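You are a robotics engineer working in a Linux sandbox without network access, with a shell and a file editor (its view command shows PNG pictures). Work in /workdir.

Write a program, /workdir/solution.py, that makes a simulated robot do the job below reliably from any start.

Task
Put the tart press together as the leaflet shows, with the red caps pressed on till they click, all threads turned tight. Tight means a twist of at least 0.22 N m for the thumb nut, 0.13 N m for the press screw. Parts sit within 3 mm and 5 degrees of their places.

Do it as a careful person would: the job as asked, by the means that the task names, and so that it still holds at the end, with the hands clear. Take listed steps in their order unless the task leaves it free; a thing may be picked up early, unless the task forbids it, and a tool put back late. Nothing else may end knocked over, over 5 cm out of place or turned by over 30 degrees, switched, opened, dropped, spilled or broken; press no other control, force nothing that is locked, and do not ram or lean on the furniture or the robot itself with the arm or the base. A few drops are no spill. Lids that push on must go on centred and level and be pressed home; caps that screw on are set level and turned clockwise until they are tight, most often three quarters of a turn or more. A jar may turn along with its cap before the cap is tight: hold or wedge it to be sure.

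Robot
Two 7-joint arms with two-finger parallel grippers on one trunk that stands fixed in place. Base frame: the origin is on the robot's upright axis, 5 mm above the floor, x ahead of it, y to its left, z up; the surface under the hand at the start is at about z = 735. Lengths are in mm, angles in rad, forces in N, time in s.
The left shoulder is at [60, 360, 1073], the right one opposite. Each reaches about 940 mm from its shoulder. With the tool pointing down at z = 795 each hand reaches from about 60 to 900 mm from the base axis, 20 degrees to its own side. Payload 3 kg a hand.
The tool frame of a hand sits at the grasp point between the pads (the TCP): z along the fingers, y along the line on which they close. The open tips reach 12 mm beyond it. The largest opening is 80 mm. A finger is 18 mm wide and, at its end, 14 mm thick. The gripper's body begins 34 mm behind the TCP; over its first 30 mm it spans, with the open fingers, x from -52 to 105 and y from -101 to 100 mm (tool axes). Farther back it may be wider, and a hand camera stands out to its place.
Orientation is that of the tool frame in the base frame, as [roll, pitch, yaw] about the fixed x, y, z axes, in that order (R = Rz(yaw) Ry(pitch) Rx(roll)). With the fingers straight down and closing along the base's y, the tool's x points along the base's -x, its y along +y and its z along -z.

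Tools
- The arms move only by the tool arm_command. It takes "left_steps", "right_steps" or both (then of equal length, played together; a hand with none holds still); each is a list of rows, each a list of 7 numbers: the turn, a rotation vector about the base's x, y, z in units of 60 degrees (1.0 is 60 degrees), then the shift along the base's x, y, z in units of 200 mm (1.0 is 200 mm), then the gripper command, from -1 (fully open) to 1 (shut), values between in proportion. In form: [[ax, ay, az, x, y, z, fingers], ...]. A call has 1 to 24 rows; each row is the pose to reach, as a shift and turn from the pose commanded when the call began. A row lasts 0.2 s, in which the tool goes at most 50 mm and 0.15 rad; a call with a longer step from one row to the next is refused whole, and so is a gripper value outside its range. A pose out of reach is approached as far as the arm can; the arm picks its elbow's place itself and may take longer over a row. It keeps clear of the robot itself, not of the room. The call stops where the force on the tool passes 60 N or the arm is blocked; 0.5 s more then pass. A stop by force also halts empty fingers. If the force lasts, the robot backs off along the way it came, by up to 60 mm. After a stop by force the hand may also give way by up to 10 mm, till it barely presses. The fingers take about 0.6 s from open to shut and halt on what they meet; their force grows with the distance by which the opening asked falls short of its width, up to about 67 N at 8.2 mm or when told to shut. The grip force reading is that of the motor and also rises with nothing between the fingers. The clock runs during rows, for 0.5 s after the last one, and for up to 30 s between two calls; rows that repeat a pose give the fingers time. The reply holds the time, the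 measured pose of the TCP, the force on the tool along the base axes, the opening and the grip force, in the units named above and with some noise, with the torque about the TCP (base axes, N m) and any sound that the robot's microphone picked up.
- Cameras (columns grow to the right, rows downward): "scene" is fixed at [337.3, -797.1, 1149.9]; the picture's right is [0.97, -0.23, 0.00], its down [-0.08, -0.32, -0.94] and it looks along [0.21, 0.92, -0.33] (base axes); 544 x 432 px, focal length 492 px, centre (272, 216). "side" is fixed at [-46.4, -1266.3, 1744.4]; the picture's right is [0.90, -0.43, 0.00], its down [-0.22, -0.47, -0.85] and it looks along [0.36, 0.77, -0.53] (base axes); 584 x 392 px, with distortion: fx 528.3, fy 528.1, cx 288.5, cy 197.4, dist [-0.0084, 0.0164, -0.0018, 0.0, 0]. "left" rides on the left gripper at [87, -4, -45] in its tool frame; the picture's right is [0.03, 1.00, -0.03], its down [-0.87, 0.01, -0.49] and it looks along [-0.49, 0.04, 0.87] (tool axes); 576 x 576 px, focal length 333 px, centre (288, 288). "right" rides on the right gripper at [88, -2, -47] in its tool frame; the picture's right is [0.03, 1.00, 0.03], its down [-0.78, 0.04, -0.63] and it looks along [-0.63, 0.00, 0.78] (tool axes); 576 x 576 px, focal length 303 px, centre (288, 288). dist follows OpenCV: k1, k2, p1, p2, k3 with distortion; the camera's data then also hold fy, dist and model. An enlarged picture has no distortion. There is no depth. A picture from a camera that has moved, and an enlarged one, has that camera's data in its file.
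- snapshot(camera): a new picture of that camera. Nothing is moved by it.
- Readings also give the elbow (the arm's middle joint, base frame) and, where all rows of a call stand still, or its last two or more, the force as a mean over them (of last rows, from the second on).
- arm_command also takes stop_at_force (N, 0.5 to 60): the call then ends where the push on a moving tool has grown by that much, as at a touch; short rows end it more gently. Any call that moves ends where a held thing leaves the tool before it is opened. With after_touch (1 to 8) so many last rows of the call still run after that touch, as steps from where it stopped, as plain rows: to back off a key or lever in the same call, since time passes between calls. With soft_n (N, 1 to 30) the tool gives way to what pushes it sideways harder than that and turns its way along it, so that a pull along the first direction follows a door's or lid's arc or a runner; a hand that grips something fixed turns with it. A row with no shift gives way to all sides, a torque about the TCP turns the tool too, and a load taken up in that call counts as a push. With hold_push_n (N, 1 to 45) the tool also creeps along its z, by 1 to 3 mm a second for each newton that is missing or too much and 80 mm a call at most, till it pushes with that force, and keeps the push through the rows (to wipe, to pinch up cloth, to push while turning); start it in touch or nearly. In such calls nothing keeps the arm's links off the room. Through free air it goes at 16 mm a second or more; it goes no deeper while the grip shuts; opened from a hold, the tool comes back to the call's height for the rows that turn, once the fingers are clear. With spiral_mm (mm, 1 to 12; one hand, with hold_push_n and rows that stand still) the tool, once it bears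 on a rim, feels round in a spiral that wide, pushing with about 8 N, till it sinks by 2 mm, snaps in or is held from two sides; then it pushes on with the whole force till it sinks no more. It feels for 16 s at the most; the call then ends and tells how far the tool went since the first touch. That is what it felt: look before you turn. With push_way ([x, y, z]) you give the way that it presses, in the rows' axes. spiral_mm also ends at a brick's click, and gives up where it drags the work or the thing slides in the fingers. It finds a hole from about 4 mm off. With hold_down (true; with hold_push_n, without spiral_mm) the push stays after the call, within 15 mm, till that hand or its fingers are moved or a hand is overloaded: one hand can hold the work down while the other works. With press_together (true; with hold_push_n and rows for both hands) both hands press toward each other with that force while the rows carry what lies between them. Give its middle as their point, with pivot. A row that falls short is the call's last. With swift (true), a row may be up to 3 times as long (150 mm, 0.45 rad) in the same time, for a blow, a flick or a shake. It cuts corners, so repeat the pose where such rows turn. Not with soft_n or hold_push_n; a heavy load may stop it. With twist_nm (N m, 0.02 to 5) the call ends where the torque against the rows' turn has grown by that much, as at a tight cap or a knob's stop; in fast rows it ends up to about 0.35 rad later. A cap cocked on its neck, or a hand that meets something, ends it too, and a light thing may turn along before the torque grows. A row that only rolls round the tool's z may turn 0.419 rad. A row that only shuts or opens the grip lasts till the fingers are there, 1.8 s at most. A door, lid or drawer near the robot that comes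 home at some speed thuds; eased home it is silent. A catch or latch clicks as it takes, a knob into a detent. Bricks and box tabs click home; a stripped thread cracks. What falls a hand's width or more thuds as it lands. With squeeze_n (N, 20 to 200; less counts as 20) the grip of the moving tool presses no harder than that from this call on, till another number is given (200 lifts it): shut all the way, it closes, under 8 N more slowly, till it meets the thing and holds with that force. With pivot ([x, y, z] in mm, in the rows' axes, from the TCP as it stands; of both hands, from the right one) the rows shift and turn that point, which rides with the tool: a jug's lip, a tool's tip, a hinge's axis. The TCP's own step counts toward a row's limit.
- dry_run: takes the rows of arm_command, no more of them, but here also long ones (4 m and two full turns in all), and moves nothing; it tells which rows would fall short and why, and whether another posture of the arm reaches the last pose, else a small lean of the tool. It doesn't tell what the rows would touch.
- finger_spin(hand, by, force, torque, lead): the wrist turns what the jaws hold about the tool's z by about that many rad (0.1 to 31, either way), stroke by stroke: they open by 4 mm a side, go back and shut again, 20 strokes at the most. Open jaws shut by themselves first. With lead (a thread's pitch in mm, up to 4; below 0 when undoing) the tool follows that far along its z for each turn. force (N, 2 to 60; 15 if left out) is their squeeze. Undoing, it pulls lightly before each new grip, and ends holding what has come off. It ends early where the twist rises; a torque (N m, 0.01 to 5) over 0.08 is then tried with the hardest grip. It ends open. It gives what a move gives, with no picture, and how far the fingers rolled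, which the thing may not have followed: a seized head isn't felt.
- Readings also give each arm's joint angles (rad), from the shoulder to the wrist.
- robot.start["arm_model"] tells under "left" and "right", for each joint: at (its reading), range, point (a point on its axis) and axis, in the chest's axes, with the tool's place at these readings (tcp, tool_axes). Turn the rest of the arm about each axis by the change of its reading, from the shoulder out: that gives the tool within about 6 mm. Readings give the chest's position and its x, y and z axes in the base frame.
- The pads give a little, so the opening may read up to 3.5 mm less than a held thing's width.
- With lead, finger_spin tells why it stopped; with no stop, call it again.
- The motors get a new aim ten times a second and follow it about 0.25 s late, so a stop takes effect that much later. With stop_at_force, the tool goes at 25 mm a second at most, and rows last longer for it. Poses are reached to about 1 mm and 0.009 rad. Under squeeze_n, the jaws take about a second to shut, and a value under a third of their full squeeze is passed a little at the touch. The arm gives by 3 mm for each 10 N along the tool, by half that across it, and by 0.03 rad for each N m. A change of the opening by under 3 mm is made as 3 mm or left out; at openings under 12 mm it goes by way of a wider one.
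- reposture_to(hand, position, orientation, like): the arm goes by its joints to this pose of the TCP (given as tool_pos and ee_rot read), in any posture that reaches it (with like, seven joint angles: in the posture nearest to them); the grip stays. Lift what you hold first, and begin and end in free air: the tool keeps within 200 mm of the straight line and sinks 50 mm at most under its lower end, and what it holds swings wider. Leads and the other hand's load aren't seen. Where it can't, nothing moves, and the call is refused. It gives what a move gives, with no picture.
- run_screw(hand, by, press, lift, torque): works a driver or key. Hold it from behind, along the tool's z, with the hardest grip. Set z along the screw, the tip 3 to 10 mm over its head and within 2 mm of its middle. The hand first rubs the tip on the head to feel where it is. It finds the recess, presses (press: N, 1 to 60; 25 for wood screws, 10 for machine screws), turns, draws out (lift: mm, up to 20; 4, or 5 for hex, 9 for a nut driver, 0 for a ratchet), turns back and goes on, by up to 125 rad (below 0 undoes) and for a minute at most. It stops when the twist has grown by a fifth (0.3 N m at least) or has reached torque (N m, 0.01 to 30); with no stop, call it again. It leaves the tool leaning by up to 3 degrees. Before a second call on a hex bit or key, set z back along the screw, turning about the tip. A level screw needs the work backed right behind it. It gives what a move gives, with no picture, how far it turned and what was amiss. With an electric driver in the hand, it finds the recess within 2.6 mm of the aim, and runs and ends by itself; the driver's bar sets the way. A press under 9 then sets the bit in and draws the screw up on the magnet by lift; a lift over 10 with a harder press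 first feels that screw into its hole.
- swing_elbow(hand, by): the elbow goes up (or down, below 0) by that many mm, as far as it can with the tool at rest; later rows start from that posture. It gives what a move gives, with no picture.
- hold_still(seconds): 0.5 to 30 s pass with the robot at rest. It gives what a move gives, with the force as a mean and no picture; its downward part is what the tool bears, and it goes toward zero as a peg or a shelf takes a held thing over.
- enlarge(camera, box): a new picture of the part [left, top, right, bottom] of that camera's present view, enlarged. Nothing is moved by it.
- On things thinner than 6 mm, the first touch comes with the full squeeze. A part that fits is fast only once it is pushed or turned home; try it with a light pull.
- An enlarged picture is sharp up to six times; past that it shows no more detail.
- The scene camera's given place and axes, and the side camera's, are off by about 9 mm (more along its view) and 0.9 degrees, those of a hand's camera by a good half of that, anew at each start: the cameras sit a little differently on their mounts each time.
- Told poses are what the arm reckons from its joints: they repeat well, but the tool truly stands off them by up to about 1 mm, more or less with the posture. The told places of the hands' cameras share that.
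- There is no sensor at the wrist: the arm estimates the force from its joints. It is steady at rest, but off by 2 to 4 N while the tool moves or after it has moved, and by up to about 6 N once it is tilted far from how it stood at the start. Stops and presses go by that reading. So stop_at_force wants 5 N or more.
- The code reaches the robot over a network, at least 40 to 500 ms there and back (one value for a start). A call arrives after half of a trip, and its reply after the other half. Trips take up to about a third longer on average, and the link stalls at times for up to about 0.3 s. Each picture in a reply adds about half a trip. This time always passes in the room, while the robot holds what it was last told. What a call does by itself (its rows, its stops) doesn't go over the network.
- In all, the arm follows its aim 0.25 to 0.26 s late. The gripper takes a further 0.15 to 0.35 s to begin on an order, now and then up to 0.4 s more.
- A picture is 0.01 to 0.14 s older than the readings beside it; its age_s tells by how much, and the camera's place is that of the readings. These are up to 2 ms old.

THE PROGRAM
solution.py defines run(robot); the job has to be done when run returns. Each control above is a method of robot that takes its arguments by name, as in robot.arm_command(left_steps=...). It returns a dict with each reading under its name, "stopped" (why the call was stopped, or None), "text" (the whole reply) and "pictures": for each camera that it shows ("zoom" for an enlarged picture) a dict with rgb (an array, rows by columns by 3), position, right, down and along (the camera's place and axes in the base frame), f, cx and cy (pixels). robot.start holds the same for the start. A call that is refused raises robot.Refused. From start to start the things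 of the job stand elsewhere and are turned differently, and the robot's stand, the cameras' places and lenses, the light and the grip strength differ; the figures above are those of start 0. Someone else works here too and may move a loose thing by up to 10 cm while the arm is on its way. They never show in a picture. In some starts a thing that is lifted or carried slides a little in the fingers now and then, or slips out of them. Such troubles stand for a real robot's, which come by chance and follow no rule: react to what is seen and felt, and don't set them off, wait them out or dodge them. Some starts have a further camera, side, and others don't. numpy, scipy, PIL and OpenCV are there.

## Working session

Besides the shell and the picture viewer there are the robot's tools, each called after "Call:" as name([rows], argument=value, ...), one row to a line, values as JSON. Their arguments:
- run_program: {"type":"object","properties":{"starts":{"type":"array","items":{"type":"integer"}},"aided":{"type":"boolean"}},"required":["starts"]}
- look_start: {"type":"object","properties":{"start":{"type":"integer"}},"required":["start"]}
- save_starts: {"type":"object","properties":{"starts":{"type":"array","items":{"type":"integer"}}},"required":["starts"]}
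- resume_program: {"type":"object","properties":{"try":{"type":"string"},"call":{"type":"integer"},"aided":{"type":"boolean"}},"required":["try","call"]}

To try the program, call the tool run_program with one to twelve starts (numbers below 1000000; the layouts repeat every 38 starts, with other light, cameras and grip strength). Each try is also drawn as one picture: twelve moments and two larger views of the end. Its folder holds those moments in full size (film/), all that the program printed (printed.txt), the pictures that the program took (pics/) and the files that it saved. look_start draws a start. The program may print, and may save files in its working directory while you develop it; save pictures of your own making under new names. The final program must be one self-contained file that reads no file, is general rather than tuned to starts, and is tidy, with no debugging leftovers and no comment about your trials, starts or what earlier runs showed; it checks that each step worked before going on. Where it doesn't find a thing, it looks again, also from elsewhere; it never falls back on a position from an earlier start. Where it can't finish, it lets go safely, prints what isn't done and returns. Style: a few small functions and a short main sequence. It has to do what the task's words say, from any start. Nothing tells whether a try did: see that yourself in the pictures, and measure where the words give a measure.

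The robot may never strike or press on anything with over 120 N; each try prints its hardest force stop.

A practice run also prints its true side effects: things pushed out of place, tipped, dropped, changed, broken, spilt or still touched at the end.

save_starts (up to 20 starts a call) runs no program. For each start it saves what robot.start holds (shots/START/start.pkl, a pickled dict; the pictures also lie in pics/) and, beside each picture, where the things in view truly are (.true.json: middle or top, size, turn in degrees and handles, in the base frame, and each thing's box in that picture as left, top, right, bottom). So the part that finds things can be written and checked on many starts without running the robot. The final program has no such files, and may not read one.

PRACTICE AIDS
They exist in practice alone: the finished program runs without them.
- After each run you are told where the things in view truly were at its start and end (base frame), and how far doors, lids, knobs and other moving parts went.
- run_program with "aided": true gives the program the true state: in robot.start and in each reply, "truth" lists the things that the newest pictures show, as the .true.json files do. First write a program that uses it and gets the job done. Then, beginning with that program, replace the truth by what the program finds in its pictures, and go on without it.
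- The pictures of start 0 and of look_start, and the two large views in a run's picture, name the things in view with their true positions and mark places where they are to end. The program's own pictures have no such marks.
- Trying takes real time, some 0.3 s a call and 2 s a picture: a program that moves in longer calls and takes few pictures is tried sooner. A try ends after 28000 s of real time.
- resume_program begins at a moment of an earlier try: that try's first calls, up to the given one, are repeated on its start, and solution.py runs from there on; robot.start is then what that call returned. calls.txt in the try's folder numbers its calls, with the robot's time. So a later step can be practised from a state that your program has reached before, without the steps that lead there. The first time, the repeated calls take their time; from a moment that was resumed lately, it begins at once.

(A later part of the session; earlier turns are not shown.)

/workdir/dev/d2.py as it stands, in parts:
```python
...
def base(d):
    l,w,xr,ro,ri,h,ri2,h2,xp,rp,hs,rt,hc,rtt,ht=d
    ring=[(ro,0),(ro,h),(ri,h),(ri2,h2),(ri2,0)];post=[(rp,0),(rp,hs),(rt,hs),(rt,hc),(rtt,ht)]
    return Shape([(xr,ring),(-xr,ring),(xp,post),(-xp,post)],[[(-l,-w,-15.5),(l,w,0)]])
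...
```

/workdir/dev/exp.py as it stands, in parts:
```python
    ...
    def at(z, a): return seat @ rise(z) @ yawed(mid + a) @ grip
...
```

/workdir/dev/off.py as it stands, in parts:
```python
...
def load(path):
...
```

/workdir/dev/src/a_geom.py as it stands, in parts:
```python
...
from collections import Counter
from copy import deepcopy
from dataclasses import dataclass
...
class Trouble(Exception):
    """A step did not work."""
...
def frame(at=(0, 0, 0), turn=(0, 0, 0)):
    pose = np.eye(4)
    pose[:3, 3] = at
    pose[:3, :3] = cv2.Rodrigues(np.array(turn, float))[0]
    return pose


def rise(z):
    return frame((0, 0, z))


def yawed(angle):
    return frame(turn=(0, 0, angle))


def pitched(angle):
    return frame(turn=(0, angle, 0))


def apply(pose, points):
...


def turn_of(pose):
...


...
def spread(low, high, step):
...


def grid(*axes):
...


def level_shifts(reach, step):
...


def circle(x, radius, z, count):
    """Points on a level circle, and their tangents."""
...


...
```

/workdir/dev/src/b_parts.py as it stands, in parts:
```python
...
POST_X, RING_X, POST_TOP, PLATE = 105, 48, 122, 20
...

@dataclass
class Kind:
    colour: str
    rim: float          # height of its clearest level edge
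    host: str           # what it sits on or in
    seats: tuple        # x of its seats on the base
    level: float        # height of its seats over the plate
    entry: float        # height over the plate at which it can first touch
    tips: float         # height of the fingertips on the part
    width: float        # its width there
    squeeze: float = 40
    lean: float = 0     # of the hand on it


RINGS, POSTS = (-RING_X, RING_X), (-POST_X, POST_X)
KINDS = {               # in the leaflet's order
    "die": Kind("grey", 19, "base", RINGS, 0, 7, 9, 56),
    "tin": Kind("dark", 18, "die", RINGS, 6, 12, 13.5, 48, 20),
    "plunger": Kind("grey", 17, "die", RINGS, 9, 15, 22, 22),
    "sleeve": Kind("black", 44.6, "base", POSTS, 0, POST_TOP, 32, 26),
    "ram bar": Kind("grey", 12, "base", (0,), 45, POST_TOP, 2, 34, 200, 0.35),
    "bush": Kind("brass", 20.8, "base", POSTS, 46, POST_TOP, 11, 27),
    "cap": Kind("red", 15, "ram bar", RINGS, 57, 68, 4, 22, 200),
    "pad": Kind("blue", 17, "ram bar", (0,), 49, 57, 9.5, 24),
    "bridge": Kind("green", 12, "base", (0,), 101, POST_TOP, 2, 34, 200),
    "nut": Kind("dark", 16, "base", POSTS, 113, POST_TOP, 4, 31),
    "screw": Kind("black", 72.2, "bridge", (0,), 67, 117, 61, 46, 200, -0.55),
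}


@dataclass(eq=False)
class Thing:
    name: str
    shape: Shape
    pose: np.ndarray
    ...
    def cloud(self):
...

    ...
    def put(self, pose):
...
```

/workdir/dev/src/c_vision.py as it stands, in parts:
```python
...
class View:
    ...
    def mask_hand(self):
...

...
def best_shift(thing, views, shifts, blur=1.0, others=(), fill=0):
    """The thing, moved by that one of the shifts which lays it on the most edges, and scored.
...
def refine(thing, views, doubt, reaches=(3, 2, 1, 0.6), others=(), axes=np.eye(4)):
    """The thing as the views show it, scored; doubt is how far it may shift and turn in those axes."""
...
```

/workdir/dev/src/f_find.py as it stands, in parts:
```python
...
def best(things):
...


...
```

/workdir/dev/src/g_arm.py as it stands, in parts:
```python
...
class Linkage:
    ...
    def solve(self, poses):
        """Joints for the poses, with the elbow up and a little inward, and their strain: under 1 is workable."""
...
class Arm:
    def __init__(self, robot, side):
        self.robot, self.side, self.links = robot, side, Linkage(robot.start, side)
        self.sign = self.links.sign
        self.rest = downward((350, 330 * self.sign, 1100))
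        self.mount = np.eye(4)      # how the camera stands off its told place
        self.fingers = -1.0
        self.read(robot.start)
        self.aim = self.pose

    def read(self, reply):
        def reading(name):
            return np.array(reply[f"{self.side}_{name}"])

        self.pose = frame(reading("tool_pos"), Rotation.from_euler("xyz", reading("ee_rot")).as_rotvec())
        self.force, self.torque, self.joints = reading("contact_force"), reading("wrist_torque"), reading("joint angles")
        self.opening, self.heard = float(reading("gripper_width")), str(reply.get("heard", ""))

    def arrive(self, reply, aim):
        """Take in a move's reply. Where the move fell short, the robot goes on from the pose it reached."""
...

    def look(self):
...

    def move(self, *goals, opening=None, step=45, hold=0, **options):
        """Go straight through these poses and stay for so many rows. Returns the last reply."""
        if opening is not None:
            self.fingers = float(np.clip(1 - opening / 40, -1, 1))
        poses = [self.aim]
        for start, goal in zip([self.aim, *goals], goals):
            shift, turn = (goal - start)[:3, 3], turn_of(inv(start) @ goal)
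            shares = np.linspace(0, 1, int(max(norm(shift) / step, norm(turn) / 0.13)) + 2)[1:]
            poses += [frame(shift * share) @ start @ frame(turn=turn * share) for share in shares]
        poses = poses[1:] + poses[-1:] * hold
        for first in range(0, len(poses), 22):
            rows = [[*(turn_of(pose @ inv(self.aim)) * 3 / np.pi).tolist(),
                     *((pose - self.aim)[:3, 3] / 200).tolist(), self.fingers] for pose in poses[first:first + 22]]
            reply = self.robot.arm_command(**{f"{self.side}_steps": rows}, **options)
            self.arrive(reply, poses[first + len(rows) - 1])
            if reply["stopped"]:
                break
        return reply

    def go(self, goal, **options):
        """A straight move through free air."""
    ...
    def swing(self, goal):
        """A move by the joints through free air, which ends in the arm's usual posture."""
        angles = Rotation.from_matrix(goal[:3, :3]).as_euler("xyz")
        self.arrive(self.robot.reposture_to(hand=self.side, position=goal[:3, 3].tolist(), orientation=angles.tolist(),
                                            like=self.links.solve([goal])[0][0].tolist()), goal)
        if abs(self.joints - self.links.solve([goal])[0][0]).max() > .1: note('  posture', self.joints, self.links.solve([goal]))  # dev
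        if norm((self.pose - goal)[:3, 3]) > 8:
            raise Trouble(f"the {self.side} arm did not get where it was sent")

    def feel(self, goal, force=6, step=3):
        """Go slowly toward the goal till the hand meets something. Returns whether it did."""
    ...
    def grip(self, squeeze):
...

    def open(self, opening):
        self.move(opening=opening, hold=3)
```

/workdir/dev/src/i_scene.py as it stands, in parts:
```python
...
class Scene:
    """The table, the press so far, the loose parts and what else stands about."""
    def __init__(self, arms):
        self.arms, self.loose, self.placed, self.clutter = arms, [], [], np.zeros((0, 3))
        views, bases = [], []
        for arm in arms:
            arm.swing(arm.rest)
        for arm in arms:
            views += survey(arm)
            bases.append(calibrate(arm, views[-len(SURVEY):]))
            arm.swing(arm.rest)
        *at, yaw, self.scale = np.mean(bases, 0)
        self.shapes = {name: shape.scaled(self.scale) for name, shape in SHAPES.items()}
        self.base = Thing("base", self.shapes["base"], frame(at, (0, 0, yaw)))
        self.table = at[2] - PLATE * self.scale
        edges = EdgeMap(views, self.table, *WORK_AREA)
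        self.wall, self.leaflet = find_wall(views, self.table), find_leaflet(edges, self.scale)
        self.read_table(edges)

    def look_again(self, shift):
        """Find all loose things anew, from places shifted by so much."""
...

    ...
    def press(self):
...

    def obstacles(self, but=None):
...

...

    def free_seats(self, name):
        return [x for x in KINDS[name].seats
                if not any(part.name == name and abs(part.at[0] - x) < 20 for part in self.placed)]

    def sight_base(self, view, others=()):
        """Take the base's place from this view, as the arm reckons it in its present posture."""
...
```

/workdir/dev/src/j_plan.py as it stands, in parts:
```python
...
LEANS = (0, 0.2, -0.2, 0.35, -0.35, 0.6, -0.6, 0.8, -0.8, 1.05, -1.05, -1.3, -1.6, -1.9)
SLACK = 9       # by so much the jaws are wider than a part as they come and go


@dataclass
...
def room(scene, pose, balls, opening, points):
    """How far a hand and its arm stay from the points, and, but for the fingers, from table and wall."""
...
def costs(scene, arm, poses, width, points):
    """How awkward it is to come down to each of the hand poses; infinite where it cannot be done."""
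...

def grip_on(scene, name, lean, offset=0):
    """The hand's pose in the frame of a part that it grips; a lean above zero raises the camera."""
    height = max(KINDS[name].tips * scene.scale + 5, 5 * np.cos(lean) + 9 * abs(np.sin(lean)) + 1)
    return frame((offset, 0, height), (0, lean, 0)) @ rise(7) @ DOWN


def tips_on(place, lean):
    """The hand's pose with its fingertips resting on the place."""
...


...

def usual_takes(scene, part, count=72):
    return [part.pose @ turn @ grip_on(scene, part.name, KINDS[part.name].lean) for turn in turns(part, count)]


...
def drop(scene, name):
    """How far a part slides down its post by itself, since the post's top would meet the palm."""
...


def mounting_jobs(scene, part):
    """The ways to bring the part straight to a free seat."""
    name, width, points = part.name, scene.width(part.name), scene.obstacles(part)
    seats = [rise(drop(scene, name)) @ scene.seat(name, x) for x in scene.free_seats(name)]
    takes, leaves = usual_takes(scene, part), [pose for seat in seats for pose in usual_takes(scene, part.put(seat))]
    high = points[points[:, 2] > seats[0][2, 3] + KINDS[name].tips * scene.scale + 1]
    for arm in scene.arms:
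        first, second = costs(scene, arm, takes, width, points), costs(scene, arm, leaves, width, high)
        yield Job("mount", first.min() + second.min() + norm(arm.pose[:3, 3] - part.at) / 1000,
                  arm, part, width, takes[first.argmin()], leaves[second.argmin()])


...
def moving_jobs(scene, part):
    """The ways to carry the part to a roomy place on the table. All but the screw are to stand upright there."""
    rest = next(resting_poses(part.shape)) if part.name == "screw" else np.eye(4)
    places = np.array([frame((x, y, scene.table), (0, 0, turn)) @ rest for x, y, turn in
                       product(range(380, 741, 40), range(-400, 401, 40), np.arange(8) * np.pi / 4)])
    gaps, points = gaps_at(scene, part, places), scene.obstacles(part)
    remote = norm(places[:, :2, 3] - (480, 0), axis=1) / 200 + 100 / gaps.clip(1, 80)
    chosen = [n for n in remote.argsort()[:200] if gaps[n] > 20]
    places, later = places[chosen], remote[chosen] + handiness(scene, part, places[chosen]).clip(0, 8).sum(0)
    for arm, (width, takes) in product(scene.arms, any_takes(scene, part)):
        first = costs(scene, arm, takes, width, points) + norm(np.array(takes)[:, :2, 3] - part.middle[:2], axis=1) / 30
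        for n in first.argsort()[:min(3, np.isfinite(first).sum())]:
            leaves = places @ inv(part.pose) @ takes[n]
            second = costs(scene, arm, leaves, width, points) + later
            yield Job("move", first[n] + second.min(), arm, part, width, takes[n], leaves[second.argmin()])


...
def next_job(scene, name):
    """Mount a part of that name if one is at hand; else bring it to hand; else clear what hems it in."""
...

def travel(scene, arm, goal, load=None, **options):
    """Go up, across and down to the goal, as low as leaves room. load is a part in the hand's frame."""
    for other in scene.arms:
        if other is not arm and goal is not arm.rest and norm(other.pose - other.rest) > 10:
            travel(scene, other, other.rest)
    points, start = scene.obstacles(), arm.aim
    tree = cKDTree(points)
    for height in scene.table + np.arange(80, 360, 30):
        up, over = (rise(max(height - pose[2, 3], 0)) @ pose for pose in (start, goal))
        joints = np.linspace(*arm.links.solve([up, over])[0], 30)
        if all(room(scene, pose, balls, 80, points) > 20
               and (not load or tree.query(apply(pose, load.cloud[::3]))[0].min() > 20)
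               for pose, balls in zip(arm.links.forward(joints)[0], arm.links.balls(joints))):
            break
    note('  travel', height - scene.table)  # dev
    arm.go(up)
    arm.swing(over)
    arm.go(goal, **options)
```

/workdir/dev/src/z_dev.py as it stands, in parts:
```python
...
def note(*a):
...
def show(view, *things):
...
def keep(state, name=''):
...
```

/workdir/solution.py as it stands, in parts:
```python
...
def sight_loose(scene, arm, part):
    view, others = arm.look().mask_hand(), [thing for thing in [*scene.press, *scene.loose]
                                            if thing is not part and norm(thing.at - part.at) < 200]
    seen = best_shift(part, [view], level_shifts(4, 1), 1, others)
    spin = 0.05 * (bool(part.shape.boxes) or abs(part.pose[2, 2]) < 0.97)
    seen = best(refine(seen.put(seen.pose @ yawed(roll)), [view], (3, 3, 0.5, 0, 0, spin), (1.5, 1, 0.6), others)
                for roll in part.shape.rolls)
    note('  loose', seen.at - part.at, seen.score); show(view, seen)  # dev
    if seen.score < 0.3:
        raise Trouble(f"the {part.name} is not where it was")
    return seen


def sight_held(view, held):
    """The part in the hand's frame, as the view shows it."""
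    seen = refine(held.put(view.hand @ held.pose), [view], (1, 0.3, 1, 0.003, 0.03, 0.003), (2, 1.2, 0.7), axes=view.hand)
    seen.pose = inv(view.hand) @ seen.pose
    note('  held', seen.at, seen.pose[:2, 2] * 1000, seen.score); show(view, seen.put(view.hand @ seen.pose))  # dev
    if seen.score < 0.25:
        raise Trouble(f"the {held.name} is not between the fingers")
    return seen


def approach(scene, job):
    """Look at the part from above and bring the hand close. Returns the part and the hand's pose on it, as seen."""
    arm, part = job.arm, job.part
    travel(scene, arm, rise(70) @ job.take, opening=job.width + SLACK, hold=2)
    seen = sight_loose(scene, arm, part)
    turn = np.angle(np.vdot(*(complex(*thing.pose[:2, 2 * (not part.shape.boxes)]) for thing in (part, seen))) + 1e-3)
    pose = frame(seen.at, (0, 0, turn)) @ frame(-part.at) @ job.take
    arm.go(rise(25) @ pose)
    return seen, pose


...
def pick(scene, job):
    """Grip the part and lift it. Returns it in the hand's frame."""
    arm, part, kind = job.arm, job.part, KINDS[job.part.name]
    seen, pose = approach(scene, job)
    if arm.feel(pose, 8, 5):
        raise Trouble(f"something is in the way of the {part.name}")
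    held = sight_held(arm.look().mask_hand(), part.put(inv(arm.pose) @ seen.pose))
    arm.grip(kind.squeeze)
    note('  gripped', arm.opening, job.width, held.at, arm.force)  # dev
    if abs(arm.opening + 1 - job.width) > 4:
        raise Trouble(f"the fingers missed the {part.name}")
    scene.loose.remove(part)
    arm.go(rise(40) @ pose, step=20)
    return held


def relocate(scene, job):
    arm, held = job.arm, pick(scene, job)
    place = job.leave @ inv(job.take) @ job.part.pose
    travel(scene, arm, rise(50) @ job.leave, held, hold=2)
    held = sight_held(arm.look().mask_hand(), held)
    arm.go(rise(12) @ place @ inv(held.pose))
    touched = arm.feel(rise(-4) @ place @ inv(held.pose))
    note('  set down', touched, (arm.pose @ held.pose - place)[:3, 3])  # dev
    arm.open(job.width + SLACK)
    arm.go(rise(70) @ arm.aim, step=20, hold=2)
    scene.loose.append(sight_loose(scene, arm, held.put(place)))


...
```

```bash
cd /workdir; rm dev/exp.py; python3 - <<'E'
import re
p='dev/src/b_parts.py'; s=open(p).read()
a=s.index('@dataclass\nclass Kind'); b=s.index('@dataclass(eq=False)')
s=s[:a]+'''@dataclass
class Kind:
    colour: str
    rim: float          # height of its clearest level edge
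    seats: tuple        # x of its seats on the base
    level: float        # height of its seats over the plate
    entry: float        # height over the plate at which it can first touch
    play: float         # how far off it may be, and still find its way in
    tips: float         # height of the fingertips on the part
    width: float        # its width there
    proud: float = 0    # how far it stands over its seat till it is pressed or turned home
    lead: float = 0     # of its thread
    tight: float = 0    # N m
    squeeze: float = 40
    lean: float = 0     # of the hand on it


RINGS, POSTS = (-RING_X, RING_X), (-POST_X, POST_X)
KINDS = {               # in the leaflet's order
    "die": Kind("grey", 19, RINGS, 0, 7, 2, 9, 56),
    "tin": Kind("dark", 18, RINGS, 6.5, 12, 2, 13.5, 48, squeeze=20),
    "plunger": Kind("grey", 17, RINGS, 10, 15, 2, 22, 22),
    "sleeve": Kind("black", 44.6, POSTS, 0, POST_TOP, 0.7, 32, 26),
    "ram bar": Kind("grey", 12, (0,), 45, POST_TOP, 2, 2, 34, squeeze=200, lean=0.35),
    "bush": Kind("brass", 20.8, POSTS, 46, POST_TOP, 0.7, 11, 27, proud=7),
    "cap": Kind("red", 15, RINGS, 57, 68, 1.2, 4, 22, proud=2, squeeze=200),
    "pad": Kind("blue", 17, (0,), 49, 57, 1, 9.5, 24, proud=1),
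    "bridge": Kind("green", 12, (0,), 101, POST_TOP, 1, 2, 34, squeeze=200),
    "nut": Kind("dark", 16, POSTS, 113, POST_TOP, 0.8, 4, 31, proud=8, lead=1.25, tight=0.22),
    "screw": Kind("black", 72.2, (0,), 70, 120, 2.5, 61, 46, proud=43, lead=10, tight=0.13, squeeze=200, lean=-0.55),
}


'''+s[b:]
open(p,'w').write(s)

p='dev/src/g_arm.py'; s=open(p).read()
s=s.replace('''        self.fingers = -1.0
        self.read''','''        self.fingers, self.heard = -1.0, ""
        self.load = None            # the part that it holds, in the hand's frame
        self.read''')
s=s.replace('''        self.force, self.torque, self.joints = reading("contact_force"), reading("wrist_torque"), reading("joint angles")
        self.opening, self.heard = float(reading("gripper_width")), str(reply.get("heard", ""))
''','''        self.force, self.opening = reading("contact_force"), float(reading("gripper_width"))
        self.torque, self.joints = reading("wrist_torque"), reading("joint angles")  # dev
        self.heard += str(reply.get("heard", ""))

    def call(self, control, **arguments):
        try:
            return getattr(self.robot, control)(**arguments)
        except self.robot.Refused as refusal:
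            raise Trouble(f"the robot refused a move: {refusal}") from None
''')
s=s.replace('''reply = self.robot.arm_command(**{f"{self.side}_steps": rows}, **options)''','''reply = self.call("arm_command", **{f"{self.side}_steps": rows}, **options)''')
s=s.replace('''        self.arrive(self.robot.reposture_to(hand=self.side, position=goal[:3, 3].tolist(), orientation=angles.tolist(),
                                            like=self.links.solve([goal])[0][0].tolist()), goal)''','''        self.arrive(self.call("reposture_to", hand=self.side, position=goal[:3, 3].tolist(), orientation=angles.tolist(),
                              like=self.links.solve([goal])[0][0].tolist()), goal)''')
s=s.replace('''        self.move(opening=opening, hold=3)
''','''        self.load = None
        self.move(opening=opening, hold=3)

    def spin(self, angle, lead, torque):
        """Turn what is between the fingers clockwise. Returns how far they rolled, and whether the torque was reached."""
        reply = self.call("finger_spin", hand=self.side, by=angle, lead=min(lead, 4), torque=torque, force=25)
        self.read(reply)
        self.aim = self.pose
        return reply["fingers rolled"], "torque asked" in str(reply["stopped"])
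''')
open(p,'w').write(s)

p='dev/src/i_scene.py'; s=open(p).read()
s=s.replace('''        views, bases = [], []
        for arm in arms:
            arm.swing(arm.rest)
''','''        self.pending = None         # the job whose part is in its place but not yet known to be home
        views, bases = [], []
        for arm in arms:
            arm.swing(arm.rest)
''')
s=s.replace('''    def free_seats(self, name):''','''    def seat_for(self, job):
        name = job.part.name
        return min((self.seat(name, x) for x in KINDS[name].seats), key=lambda seat: norm((seat - job.leave)[:2, 3]))

    def free_seats(self, name):''')
open(p,'w').write(s)

p='dev/src/j_plan.py'; s=open(p).read()
s=s.replace('''SLACK = 9       # by so much the jaws are wider than a part as they come and go
''','''SLACK = 9           # by so much the jaws are wider than a part as they come and go
FIRST_TURN = 0.8    # by so much a part is turned into its thread before it is let go
''')
s=s.replace('''def grip_on(''','''def swept(costs, angle, count=72):
    """The costs of turning clockwise by that angle, given those of poses that go round in so many steps."""
    rounds = costs.reshape(-1, count)
    return np.max([np.roll(rounds, n, 1) for n in range(int(angle / 2 / np.pi * count) + 1)], 0).ravel()


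def grip_on(''')
s=s.replace('''        first, second = costs(scene, arm, takes, width, points), costs(scene, arm, leaves, width, high)
''','''        first = costs(scene, arm, takes, width, points)
        second = costs(scene, arm, leaves, width, high)
        if KINDS[name].lead:
            second = swept(second, FIRST_TURN)
''')
s=s.replace('''def travel(scene, arm, goal, load=None, **options):
    """Go up, across and down to the goal, as low as leaves room. load is a part in the hand's frame."""''','''def travel(scene, arm, goal, **options):
    """Go up, across and down to the goal, as low as leaves room. The other arm goes to rest first."""''')
s=s.replace("(not load or tree.query(apply(pose, load.cloud[::3]))","(not arm.load or tree.query(apply(pose, arm.load.cloud[::3]))")
open(p,'w').write(s)
E
cat > dev/src/k_work.py <<'E'
# ---------------------------------------------------------------- looking at a part

def sight_loose(scene, arm, part):
    view = arm.look().mask_hand()
    others = [thing for thing in [*scene.press, *scene.loose] if thing is not part and norm(thing.at - part.at) < 200]
    seen = best_shift(part, [view], level_shifts(4, 1), 1, others)
    spin = 0.05 * (bool(part.shape.boxes) or abs(part.pose[2, 2]) < 0.97)
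    seen = best(refine(seen.put(seen.pose @ yawed(roll)), [view], (3, 3, 0.5, 0, 0, spin), (1.5, 1, 0.6), others)
                for roll in part.shape.rolls)
    note('  loose', part.name, seen.at - part.at, seen.score); show(view, seen)  # dev
    if seen.score < 0.3:
        raise Trouble(f"the {part.name} is not where it was")
    return seen


def sight_held(view, held):
    """The part in the hand's frame, as the view shows it: where it was, or where it has slid to."""
    def refined(thing):
        return refine(thing, [view], (1, 0.3, 1, 0.003, 0.03, 0.003), (2, 1.2, 0.7), axes=view.hand)

    slides = grid(spread(-9, 9, 1), [0], spread(-4, 12, 1)).reshape(-1, 3) @ view.hand[:3, :3].T
    kept = refined(held.put(view.hand @ held.pose))
    slid = best(refined(best_shift(held.put(view.hand @ pitched(lean) @ held.pose), [view], slides)) for lean in (-0.15, 0, 0.15))
    seen = slid if slid.score > kept.score + 0.1 else kept
    note('  held', held.name, (inv(view.hand) @ seen.pose)[:3, 3] - held.at, turn_of(inv(view.hand) @ seen.pose @ inv(held.pose)) * 1000, kept.score, slid.score, 'SLID' * (seen is slid)); show(view, seen)  # dev
    if seen.score < 0.22:
        raise Trouble(f"the {held.name} is not between the fingers")
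    return seen.put(inv(view.hand) @ seen.pose)


def sight_seated(scene, job):
    """The part that was set in last, as it is now, in the frame of its seat."""
    view, (*others, part) = job.arm.look().mask_hand(), scene.press
    scene.sight_base(view)
    kind, seat = KINDS[part.name], scene.seat_for(job)
    part.pose[:3, 3] = seat[:3, 3]
    heights = spread(-3, (kind.entry - kind.level) * scene.scale, 1)[:, None] * (0, 0, 1)
    seen = best(refine(best_shift(part.put(part.pose @ yawed(roll)), [view], heights, 1, others),
                       [view], (0.5, 0.5, 3, 0.02, 0.02, 0.01), (2, 1.2, 0.7), others) for roll in part.shape.rolls)
    note('  seated', part.name, (inv(seat) @ seen.pose)[:3, 3], seen.pose[:2, 2] * 1000, seen.score); show(view, seen)  # dev
    scene.placed[-1] = seen.put(inv(scene.base.pose) @ seen.pose)
    if seen.score < 0.3:
        scene.placed, scene.pending = scene.placed[:-1], None
        raise Trouble(f"the {part.name} is not in its place")
    return seen.put(inv(seat) @ seen.pose)


# ---------------------------------------------------------------- handling loose parts

def approach(scene, job):
    """Look at the part from above and bring the hand close. Returns the part and the hand's pose on it, as seen."""
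    arm, part = job.arm, job.part
    travel(scene, arm, rise(70) @ job.take, opening=job.width + SLACK, hold=2)
    seen = sight_loose(scene, arm, part)
    turn = np.angle(np.vdot(*(complex(*thing.pose[:2, 2 * (not part.shape.boxes)]) for thing in (part, seen))) + 1e-3)
    pose = frame(seen.at, (0, 0, turn)) @ frame(-part.at) @ job.take
    arm.go(rise(25) @ pose)
    return seen, pose


def slide(scene, job):
    arm, (bar, pose) = job.arm, approach(scene, job)
    if not arm.feel(rise(-4) @ pose) or (arm.pose - pose)[2, 3] > 5:
        raise Trouble(f"the fingertips missed the {bar.name}")
    shift = job.leave @ inv(job.take)
    arm.move(rise(-2.5) @ arm.aim, hold=2)
    arm.move(shift @ arm.aim, step=6)
    arm.go(rise(70) @ arm.aim, step=20, hold=2)
    job.part.pose = shift @ bar.pose
    job.part.pose = sight_loose(scene, arm, job.part).pose


def pick(scene, job):
    arm, part = job.arm, job.part
    seen, pose = approach(scene, job)
    if arm.feel(pose, 8, 5):
        raise Trouble(f"something is in the way of the {part.name}")
    held = sight_held(arm.look().mask_hand(), part.put(inv(arm.pose) @ seen.pose))
    arm.grip(KINDS[part.name].squeeze)
    note('  gripped', arm.opening - job.width, arm.force)  # dev
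    if abs(arm.opening + 1 - job.width) > 4:
        raise Trouble(f"the fingers missed the {part.name}")
    scene.loose.remove(part)
    arm.load = held
    arm.go(rise(40) @ pose, step=20)


def let_go(job):
    job.arm.open(job.width + SLACK)
    job.arm.go(rise(60) @ job.arm.aim, step=20, hold=2)


def set_down(scene, job, pose):
    """Put the held part on the table, with the hand at about that pose."""
    arm, part = job.arm, job.part.put(pose @ inv(job.take) @ job.part.pose)
    travel(scene, arm, rise(50) @ pose, hold=2)
    pose = part.pose @ inv(sight_held(arm.look().mask_hand(), arm.load).pose)
    arm.go(rise(20) @ pose)
    touched = arm.feel(rise(-4) @ pose)
    note('  set down', touched, (arm.pose - pose)[:3, 3])  # dev
    let_go(job)
    scene.loose.append(sight_loose(scene, arm, part))


def relocate(scene, job):
    pick(scene, job)
    set_down(scene, job, job.leave)


# ---------------------------------------------------------------- building the press

NUDGES = np.vstack([np.zeros((2, 3)), circle(0, 1, 0, 6)[0], circle(0, 2, 0, 10)[0]])
TORQUE_MARGIN = 0.3     # N m; the arm only estimates its torque


def hover(scene, job):
    """Bring the held part over its seat. Returns the pose of the hand with the part at home."""
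    arm, kind = job.arm, KINDS[job.part.name]
    turn = yawed(turn_of(inv(scene.seat_for(job)) @ job.leave @ arm.load.pose)[2])
    if job.part.shape.boxes:
        turn = yawed(np.pi * (turn[0, 0] < 0))
    over = rise((kind.entry - kind.level) * scene.scale + 3)
    travel(scene, arm, rise(22) @ over @ scene.seat_for(job) @ turn @ inv(arm.load.pose), hold=3)
    view = arm.look().mask_hand()
    arm.load = sight_held(view, arm.load)
    if not job.part.shape.boxes:
        scene.sight_base(view, [arm.load.put(view.hand @ arm.load.pose)])
    home = scene.seat_for(job) @ turn @ inv(arm.load.pose)
    arm.go(over @ home, step=15, hold=3)
    return home


def start_thread(arm, axis):
    """Turn the held part into its thread under a light push. Returns whether it then withstands a light pull."""
    start = rise(-2) @ arm.aim
    arm.move(*(axis @ yawed(-turn) @ inv(axis) @ start for turn in spread(0, FIRST_TURN, 0.1)))
    turned = arm.pose
    arm.feel(rise(9) @ arm.aim, 7, 1.5)
    holds = (arm.pose - turned)[2, 3] < 4
    note('  thread', (turned - start)[2, 3] - 2, (arm.pose - turned)[2, 3], arm.force)  # dev
    return holds


def insert(scene, job, home, nudges):
    """Lower the held part into its place by touch; where it meets a rim, try beside. Returns whether it went in."""
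    arm, kind, fall = job.arm, KINDS[job.part.name], drop(scene, job.part.name)
    for nudge in nudges:
        goal = frame(nudge * kind.play) @ home
        arm.move(rise((arm.aim - home)[2, 3]) @ goal)
        touched = arm.feel(rise(fall or -4) @ goal)
        note('  down', job.part.name, touched, nudge[:2], (arm.pose - home)[:3, 3] - (0, 0, fall), arm.force)  # dev
        if ((arm.pose - home)[2, 3] < max(fall, kind.proud * scene.scale) + 3.5
                and (not kind.lead or start_thread(arm, goal @ arm.load.pose))):
            return True
        arm.move(rise(3) @ arm.aim)
    return False


def mount(scene, job):
    arm = job.arm
    if job.part.shape.boxes:        # a bar in the hand hides the base
        travel(scene, arm, rise(100) @ job.leave, hold=3)
        scene.sight_base(arm.look().mask_hand())
    pick(scene, job)
    arm.heard = ""
    if not any(insert(scene, job, hover(scene, job), nudges) for nudges in (NUDGES[:2], NUDGES)):
        raise Trouble(f"the {job.part.name} does not go in")
    scene.placed.append(arm.load.put(inv(scene.base.pose) @ arm.pose @ arm.load.pose))
    scene.pending = job
    let_go(job)


def press_home(scene, job):
    """Press on the part with the fingertips: astride its post and leaning clear of it, if it is on one."""
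    arm, top, points = job.arm, rise(job.part.shape.height), scene.obstacles()
    lean, opening = (0.72, 15) if KINDS[job.part.name].seats == POSTS else (0, 0)
    ways = np.array([tips_on(top @ turn, lean) for turn in ROUND])
    high = points[points[:, 2] > (scene.seat_for(job) @ top)[2, 3] + 10]
    way = ways[costs(scene, arm, scene.seat_for(job) @ ways, opening, high).argmin()]
    travel(scene, arm, rise(65) @ scene.seat_for(job) @ way, opening=opening, hold=4)
    scene.sight_base(arm.look().mask_hand())
    home = scene.seat_for(job) @ way
    arm.feel(rise(-35) @ home, 52 if job.part.name == "cap" else 45, 4)
    note('  pressed', job.part.name, costs(scene, arm, scene.seat_for(job) @ ways, opening, high).min(), (arm.pose - home)[:3, 3], arm.force)  # dev
    arm.go(rise(65) @ home, step=15, opening=60, hold=3)


def tighten(scene, job, height):
    """Turn the part down from that height over its seat, till it twice in a row takes the torque."""
    arm, kind, points = job.arm, KINDS[job.part.name], scene.obstacles()
    ways = scene.seat_for(job) @ np.array(ROUND) @ grip_on(scene, job.part.name, 0)
    far = points[norm(points[:, :2] - ways[0, :2, 3], axis=1) > 40]
    home = ways[swept(costs(scene, arm, ways, job.width, far), np.pi).argmin()]
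    lead, stops = kind.lead * scene.scale, 0
    travel(scene, arm, rise(height + 30) @ home, opening=job.width + 2 * SLACK)
    for _ in range(20):
        arm.go(rise(height) @ home, step=15)
        rolled, reached = arm.spin(min(30 / kind.lead, 12), lead, kind.tight + TORQUE_MARGIN)
        note('  spin', height, rolled, reached, (arm.pose - home)[:3, 3], arm.torque)  # dev
        height, stops = max(height - lead * rolled / 2 / np.pi, 0), reached * (stops * (rolled < 0.2) + 1)
        arm.open(job.width + 2 * SLACK)
        arm.move(rise(height) @ home @ yawed(np.pi / 2))
        if stops == 2:
            return arm.go(rise(60) @ home, hold=2)
    raise Trouble(f"the {job.part.name} does not get tight")


def is_home(part):
    return norm(part.at) < 3 and part.pose[2, 2] > np.cos(np.radians(5))


def settle(scene, job):
    """Press or turn home the part that was set in last, and see that it is there."""
    kind, part = KINDS[job.part.name], sight_seated(scene, job)
    if kind.lead:
        tighten(scene, job, part.at[2])
    elif kind.proud and part.at[2] < 12:
        press_home(scene, job)
    if kind.proud:
        part = sight_seated(scene, job)
    if part.name == "cap" and not any(sound in job.arm.heard for sound in ("snap", "click")):
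        raise Trouble("the cap did not click")
    if not is_home(part):
        if kind.lead or part.name == "cap":
            raise Trouble(f"the {part.name} is not right down")
        scene.loose.append(scene.press[-1])         # to be taken out and set in anew
        scene.placed.pop()
    scene.pending = None


ACTIONS = {"mount": mount, "move": relocate, "slide": slide}


def withdraw(scene, job):
    """After a trouble: put back what is still in the hand, let go, and bring the arm to rest."""
    arm = job.arm
    if arm.load and abs(arm.opening - job.width) < 6:
        with suppress(Trouble):
            set_down(scene, job, job.take)
    arm.open(max(arm.opening, job.width + SLACK))
    travel(scene, arm, arm.rest)


def attempt(action, scene, job):
    try:
        action(scene, job)
    except Trouble:
        note('  TROUBLE', traceback.format_exc().splitlines()[-1][-150:])  # dev
        withdraw(scene, job)
        raise


def add_parts(scene, name):
    """Add the parts of that name to the press. After a trouble, look the table over again from elsewhere."""
    shifts = [40, -40, 0, 70, -70]
    for _ in range(16):
        keep(scene, name)  # dev
        try:
            if scene.pending:
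                travel(scene, scene.pending.arm, rise(100) @ scene.pending.leave, hold=2)
            else:
                job = next_job(scene, name)
                note(job.action, job.part.name, job.arm.side, job.cost, job.part.at, job.take[:3, 0], job.leave[:3, 3], job.leave[:3, 0])  # dev
                attempt(ACTIONS[job.action], scene, job)
            if scene.pending:
                attempt(settle, scene, scene.pending)
            if not scene.free_seats(name):
                return
        except Trouble as trouble:
            if not shifts:
                raise
            print(f"Looking again: {trouble}.")
            scene.look_again(shifts.pop(0))
    raise Trouble(f"the {name} could not be brought into its place")


def run(robot):
    todo, scene = list(KINDS), None
    try:
        scene = Scene([Arm(robot, "left"), Arm(robot, "right")])
        todo = [name for name in todo if scene.free_seats(name) or scene.pending and scene.pending.part.name == name]  # dev
        while todo:
            add_parts(scene, todo[0])
            todo.pop(0)
        print("The tart press is put together.")
    except Trouble as trouble:
        print(f"Stopped: {trouble}. Not done: {', '.join(todo)}.")
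    for arm in scene.arms if scene else ():
        with suppress(Trouble):
            travel(scene, arm, arm.rest)
E
python3 - <<'E'
p='/workdir/dev/src/a_geom.py'; s=open(p).read()
s=s.replace("from copy import deepcopy","from contextlib import suppress\nfrom copy import deepcopy"); open(p,'w').write(s)
p='/workdir/dev/src/j_plan.py'; s=open(p).read()
s=s.replace("SLACK = 9 ","ROUND = [yawed(angle) for angle in np.radians(range(0, 360, 5))]\nSLACK = 9 ")
s=s.replace('''def swept(costs, angle, count=72):
    """The costs of turning clockwise by that angle, given those of poses that go round in so many steps."""
    rounds = costs.reshape(-1, count)
    return np.max([np.roll(rounds, n, 1) for n in range(int(angle / 2 / np.pi * count) + 1)], 0).ravel()''','''def swept(costs, angle):
    """The costs of turning clockwise by that angle, given those of poses that go ROUND."""
    rounds = costs.reshape(-1, len(ROUND))
    return np.max([np.roll(rounds, n, 1) for n in range(int(angle / 2 / np.pi * len(ROUND)) + 1)], 0).ravel()''')
s=s.replace("def usual_takes(scene, part, count=72):","def usual_takes(scene, part, count=len(ROUND)):")
open(p,'w').write(s)
E
dev/build.sh
```

```text
1420 solution.py
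```

Call:
run_program(starts=[1,2,4,5], aided=true)

```text
start 1: the program ran to its end; ended at 176 s after 88 calls; force stops 0; side effects: none; picture: runs/027_start1/film.png
truly, at the start (base frame, mm): press die middle [714.0, -170.0, 758.0], turned -178.0 degrees; fluted tart tin middle [668.0, -114.0, 757.0], turned -142.0 degrees; press plunger middle [702.0, 253.0, 778.0], turned -140.0 degrees; stop sleeve middle [522.0, -320.0, 771.0], turned -88.0 degrees; guide bush middle [460.0, -182.0, 759.0], turned 49.0 degrees; press die middle [599.0, 406.0, 758.0], turned 68.0 degrees; fluted tart tin middle [558.0, 228.0, 757.0], turned -134.0 degrees; press plunger middle [391.0, 119.0, 778.0], turned 141.0 degrees; stop sleeve middle [545.0, -274.0, 771.0], turned -27.0 degrees; guide bush middle [664.0, -206.0, 759.0], turned 101.0 degrees; ram bar middle [659.0, 58.0, 754.0], turned -84.0 degrees; thrust pad middle [397.0, -126.0, 757.0], turned -92.0 degrees; press bridge middle [740.0, 29.0, 756.0], turned -88.0 degrees; plunger cap middle [454.0, 34.0, 757.0], turned 129.0 degrees; thumb nut middle [476.0, -269.0, 756.0], turned -166.0 degrees; plunger cap middle [318.0, -294.0, 757.0], turned 106.0 degrees
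truly, at the end (base frame, mm): press die middle [714.0, -170.0, 758.0], turned -178.0 degrees; fluted tart tin middle [668.0, -114.0, 757.0], turned -142.0 degrees; press plunger middle [702.0, 253.0, 778.0], turned -140.0 degrees; stop sleeve middle [522.0, -320.0, 771.0], turned -88.0 degrees; guide bush middle [460.0, -182.0, 759.0], turned 49.0 degrees; press die middle [534.0, 406.0, 758.0], turned 67.0 degrees; fluted tart tin middle [558.0, 228.0, 757.0], turned -134.0 degrees; press plunger middle [391.0, 119.0, 778.0], turned 141.0 degrees; stop sleeve middle [545.0, -274.0, 771.0], turned -27.0 degrees; guide bush middle [664.0, -206.0, 759.0], turned 101.0 degrees; ram bar middle [659.0, 58.0, 754.0], turned -84.0 degrees; thrust pad middle [397.0, -126.0, 757.0], turned -92.0 degrees; press bridge middle [740.0, 29.0, 756.0], turned -88.0 degrees; plunger cap middle [454.0, 34.0, 757.0], turned 129.0 degrees; thumb nut middle [476.0, -269.0, 756.0], turned -166.0 degrees; plunger cap middle [318.0, -294.0, 757.0], turned 106.0 degrees
Looking again: the die is not between the fingers.
Stopped: the robot refused a move: it found no way there; nothing moved. Not done: die, tin, plunger, sleeve, ram bar, bush, cap, pad, bridge, nut, screw.

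start 2: the program ran to its end; ended at 724 s after 450 calls; force stops 3, the hardest at 68 N; side effects: none; picture: runs/027_start2/film.png
truly, at the start (base frame, mm): press die middle [847.0, -317.0, 751.0], turned -31.0 degrees; fluted tart tin middle [910.0, -250.0, 751.0], turned -113.0 degrees; press plunger middle [772.0, 248.0, 771.0], turned -74.0 degrees; stop sleeve middle [778.0, 489.0, 764.0], turned 162.0 degrees; guide bush middle [421.0, -121.0, 752.0], turned 105.0 degrees; press die middle [433.0, 149.0, 751.0], turned -145.0 degrees; fluted tart tin middle [528.0, 293.0, 751.0], turned -114.0 degrees; press plunger middle [545.0, -142.0, 771.0], turned -79.0 degrees; stop sleeve middle [683.0, -160.0, 764.0], turned 145.0 degrees; guide bush middle [583.0, -178.0, 752.0], turned 152.0 degrees; ram bar middle [767.0, -48.0, 748.0], turned -78.0 degrees; thrust pad middle [447.0, 7.0, 751.0], turned 129.0 degrees; press bridge middle [672.0, 131.0, 750.0], turned -80.0 degrees; plunger cap middle [485.0, 113.0, 751.0], turned 116.0 degrees; thumb nut middle [580.0, 438.0, 750.0], turned 152.0 degrees; plunger cap middle [754.0, -355.0, 751.0], turned 33.0 degrees
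truly, at the end (base frame, mm): press die middle [615.0, -9.0, 771.0], turned 65.0 degrees; fluted tart tin middle [615.0, -9.0, 776.0], turned -2.0 degrees; press plunger middle [615.0, -9.0, 800.0], turned -8.0 degrees; stop sleeve middle [598.0, 141.0, 784.0], turned 158.0 degrees; guide bush middle [599.0, 142.0, 817.0], turned 106.0 degrees; press die middle [605.0, 86.0, 771.0], turned 161.0 degrees; fluted tart tin middle [605.0, 86.0, 776.0], turned -168.0 degrees; press plunger middle [606.0, 86.0, 800.0], turned -122.0 degrees; stop sleeve middle [620.0, -65.0, 784.0], turned 144.0 degrees; guide bush middle [620.0, -65.0, 817.0], turned 134.0 degrees; ram bar middle [610.0, 39.0, 812.0], turned -84.0 degrees; thrust pad middle [610.0, 39.0, 819.0], turned 85.0 degrees; press bridge middle [682.0, 138.0, 750.0], turned -80.0 degrees; plunger cap middle [606.0, 86.0, 827.0], turned 68.0 degrees; thumb nut middle [580.0, 438.0, 750.0], turned 152.0 degrees; plunger cap middle [615.0, -9.0, 827.0], turned 98.0 degrees
Looking again: the bridge is not where it was.
Stopped: the robot refused a move: it found no way there; nothing moved. Not done: bridge, nut, screw.

start 4: the program ran to its end; ended at 343 s after 186 calls; force stops 0; side effects: none; picture: runs/027_start4/film.png
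truly, at the start (base frame, mm): press die middle [407.0, 218.0, 754.0], turned -71.0 degrees; fluted tart tin middle [529.0, -118.0, 754.0], turned -156.0 degrees; press plunger middle [561.0, 553.0, 774.0], turned 57.0 degrees; stop sleeve middle [468.0, 27.0, 767.0], turned 13.0 degrees; guide bush middle [786.0, -218.0, 755.0], turned 100.0 degrees; press die middle [586.0, 471.0, 754.0], turned 66.0 degrees; fluted tart tin middle [355.0, 333.0, 754.0], turned -43.0 degrees; press plunger middle [778.0, 472.0, 774.0], turned -68.0 degrees; stop sleeve middle [510.0, 123.0, 767.0], turned -64.0 degrees; guide bush middle [795.0, -74.0, 755.0], turned 152.0 degrees; ram bar middle [754.0, 193.0, 751.0], turned 98.0 degrees; thrust pad middle [484.0, 198.0, 754.0], turned -178.0 degrees; press bridge middle [675.0, 216.0, 753.0], turned 109.0 degrees; plunger cap middle [593.0, 391.0, 754.0], turned 155.0 degrees; thumb nut middle [657.0, 73.0, 753.0], turned -40.0 degrees; plunger cap middle [645.0, 167.0, 754.0], turned 4.0 degrees
truly, at the end (base frame, mm): press die middle [571.0, 240.0, 774.0], turned -128.0 degrees; fluted tart tin middle [572.0, 240.0, 779.0], turned 137.0 degrees; press plunger middle [561.0, 553.0, 774.0], turned 57.0 degrees; stop sleeve middle [468.0, 27.0, 767.0], turned 13.0 degrees; guide bush middle [786.0, -218.0, 755.0], turned 100.0 degrees; press die middle [576.0, 146.0, 774.0], turned 144.0 degrees; fluted tart tin middle [576.0, 145.0, 779.0], turned 20.0 degrees; press plunger middle [771.0, 473.0, 774.0], turned -94.0 degrees; stop sleeve middle [510.0, 123.0, 767.0], turned -64.0 degrees; guide bush middle [795.0, -74.0, 755.0], turned 152.0 degrees; ram bar middle [754.0, 193.0, 751.0], turned 98.0 degrees; thrust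 pad middle [484.0, 198.0, 754.0], turned -178.0 degrees; press bridge middle [675.0, 216.0, 753.0], turned 109.0 degrees; plunger cap middle [593.0, 391.0, 754.0], turned 155.0 degrees; thumb nut middle [657.0, 73.0, 753.0], turned -40.0 degrees; plunger cap middle [645.0, 167.0, 754.0], turned 4.0 degrees
Looking again: the left arm did not get where it was sent.
Stopped: the robot refused a move: it found no way there; nothing moved. Not done: plunger, sleeve, ram bar, bush, cap, pad, bridge, nut, screw.

start 5: the program ran to its end; ended at 337 s after 183 calls; force stops 0; side effects: none; picture: runs/027_start5/film.png
truly, at the start (base frame, mm): press die middle [616.0, 401.0, 742.0], turned -177.0 degrees; fluted tart tin middle [546.0, -106.0, 741.0], turned 159.0 degrees; press plunger middle [520.0, -406.0, 760.0], turned 123.0 degrees; stop sleeve middle [660.0, 220.0, 754.0], turned -68.0 degrees; guide bush middle [678.0, -159.0, 743.0], turned 29.0 degrees; press die middle [543.0, 269.0, 742.0], turned 21.0 degrees; fluted tart tin middle [548.0, -26.0, 741.0], turned 135.0 degrees; press plunger middle [838.0, -208.0, 760.0], turned -172.0 degrees; stop sleeve middle [889.0, 374.0, 754.0], turned -140.0 degrees; guide bush middle [456.0, 54.0, 743.0], turned -25.0 degrees; ram bar middle [795.0, 154.0, 739.0], turned -75.0 degrees; thrust pad middle [419.0, 184.0, 741.0], turned 0.0 degrees; press bridge middle [714.0, -4.0, 741.0], turned 92.0 degrees; plunger cap middle [414.0, -298.0, 741.0], turned -46.0 degrees; thumb nut middle [691.0, 159.0, 741.0], turned -57.0 degrees; plunger cap middle [638.0, -209.0, 741.0], turned 6.0 degrees
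truly, at the end (base frame, mm): press die middle [627.0, -32.0, 760.0], turned -114.0 degrees; fluted tart tin middle [627.0, -32.0, 766.0], turned -152.0 degrees; press plunger middle [621.0, 57.0, 787.0], turned 67.0 degrees; stop sleeve middle [660.0, 220.0, 754.0], turned -68.0 degrees; guide bush middle [678.0, -159.0, 743.0], turned 29.0 degrees; press die middle [620.0, 57.0, 760.0], turned -34.0 degrees; fluted tart tin middle [620.0, 57.0, 766.0], turned 84.0 degrees; press plunger middle [830.0, -137.0, 760.0], turned -172.0 degrees; stop sleeve middle [889.0, 374.0, 754.0], turned -140.0 degrees; guide bush middle [456.0, 54.0, 743.0], turned -25.0 degrees; ram bar middle [795.0, 154.0, 739.0], turned -75.0 degrees; thrust pad middle [419.0, 184.0, 741.0], turned 0.0 degrees; press bridge middle [714.0, -4.0, 741.0], turned 92.0 degrees; plunger cap middle [414.0, -298.0, 741.0], turned -46.0 degrees; thumb nut middle [691.0, 159.0, 741.0], turned -57.0 degrees; plunger cap middle [638.0, -209.0, 741.0], turned 6.0 degrees
Looking again: the plunger is not where it was.
Stopped: the robot refused a move: it found no way there; nothing moved. Not done: plunger, sleeve, ram bar, bush, cap, pad, bridge, nut, screw.
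```

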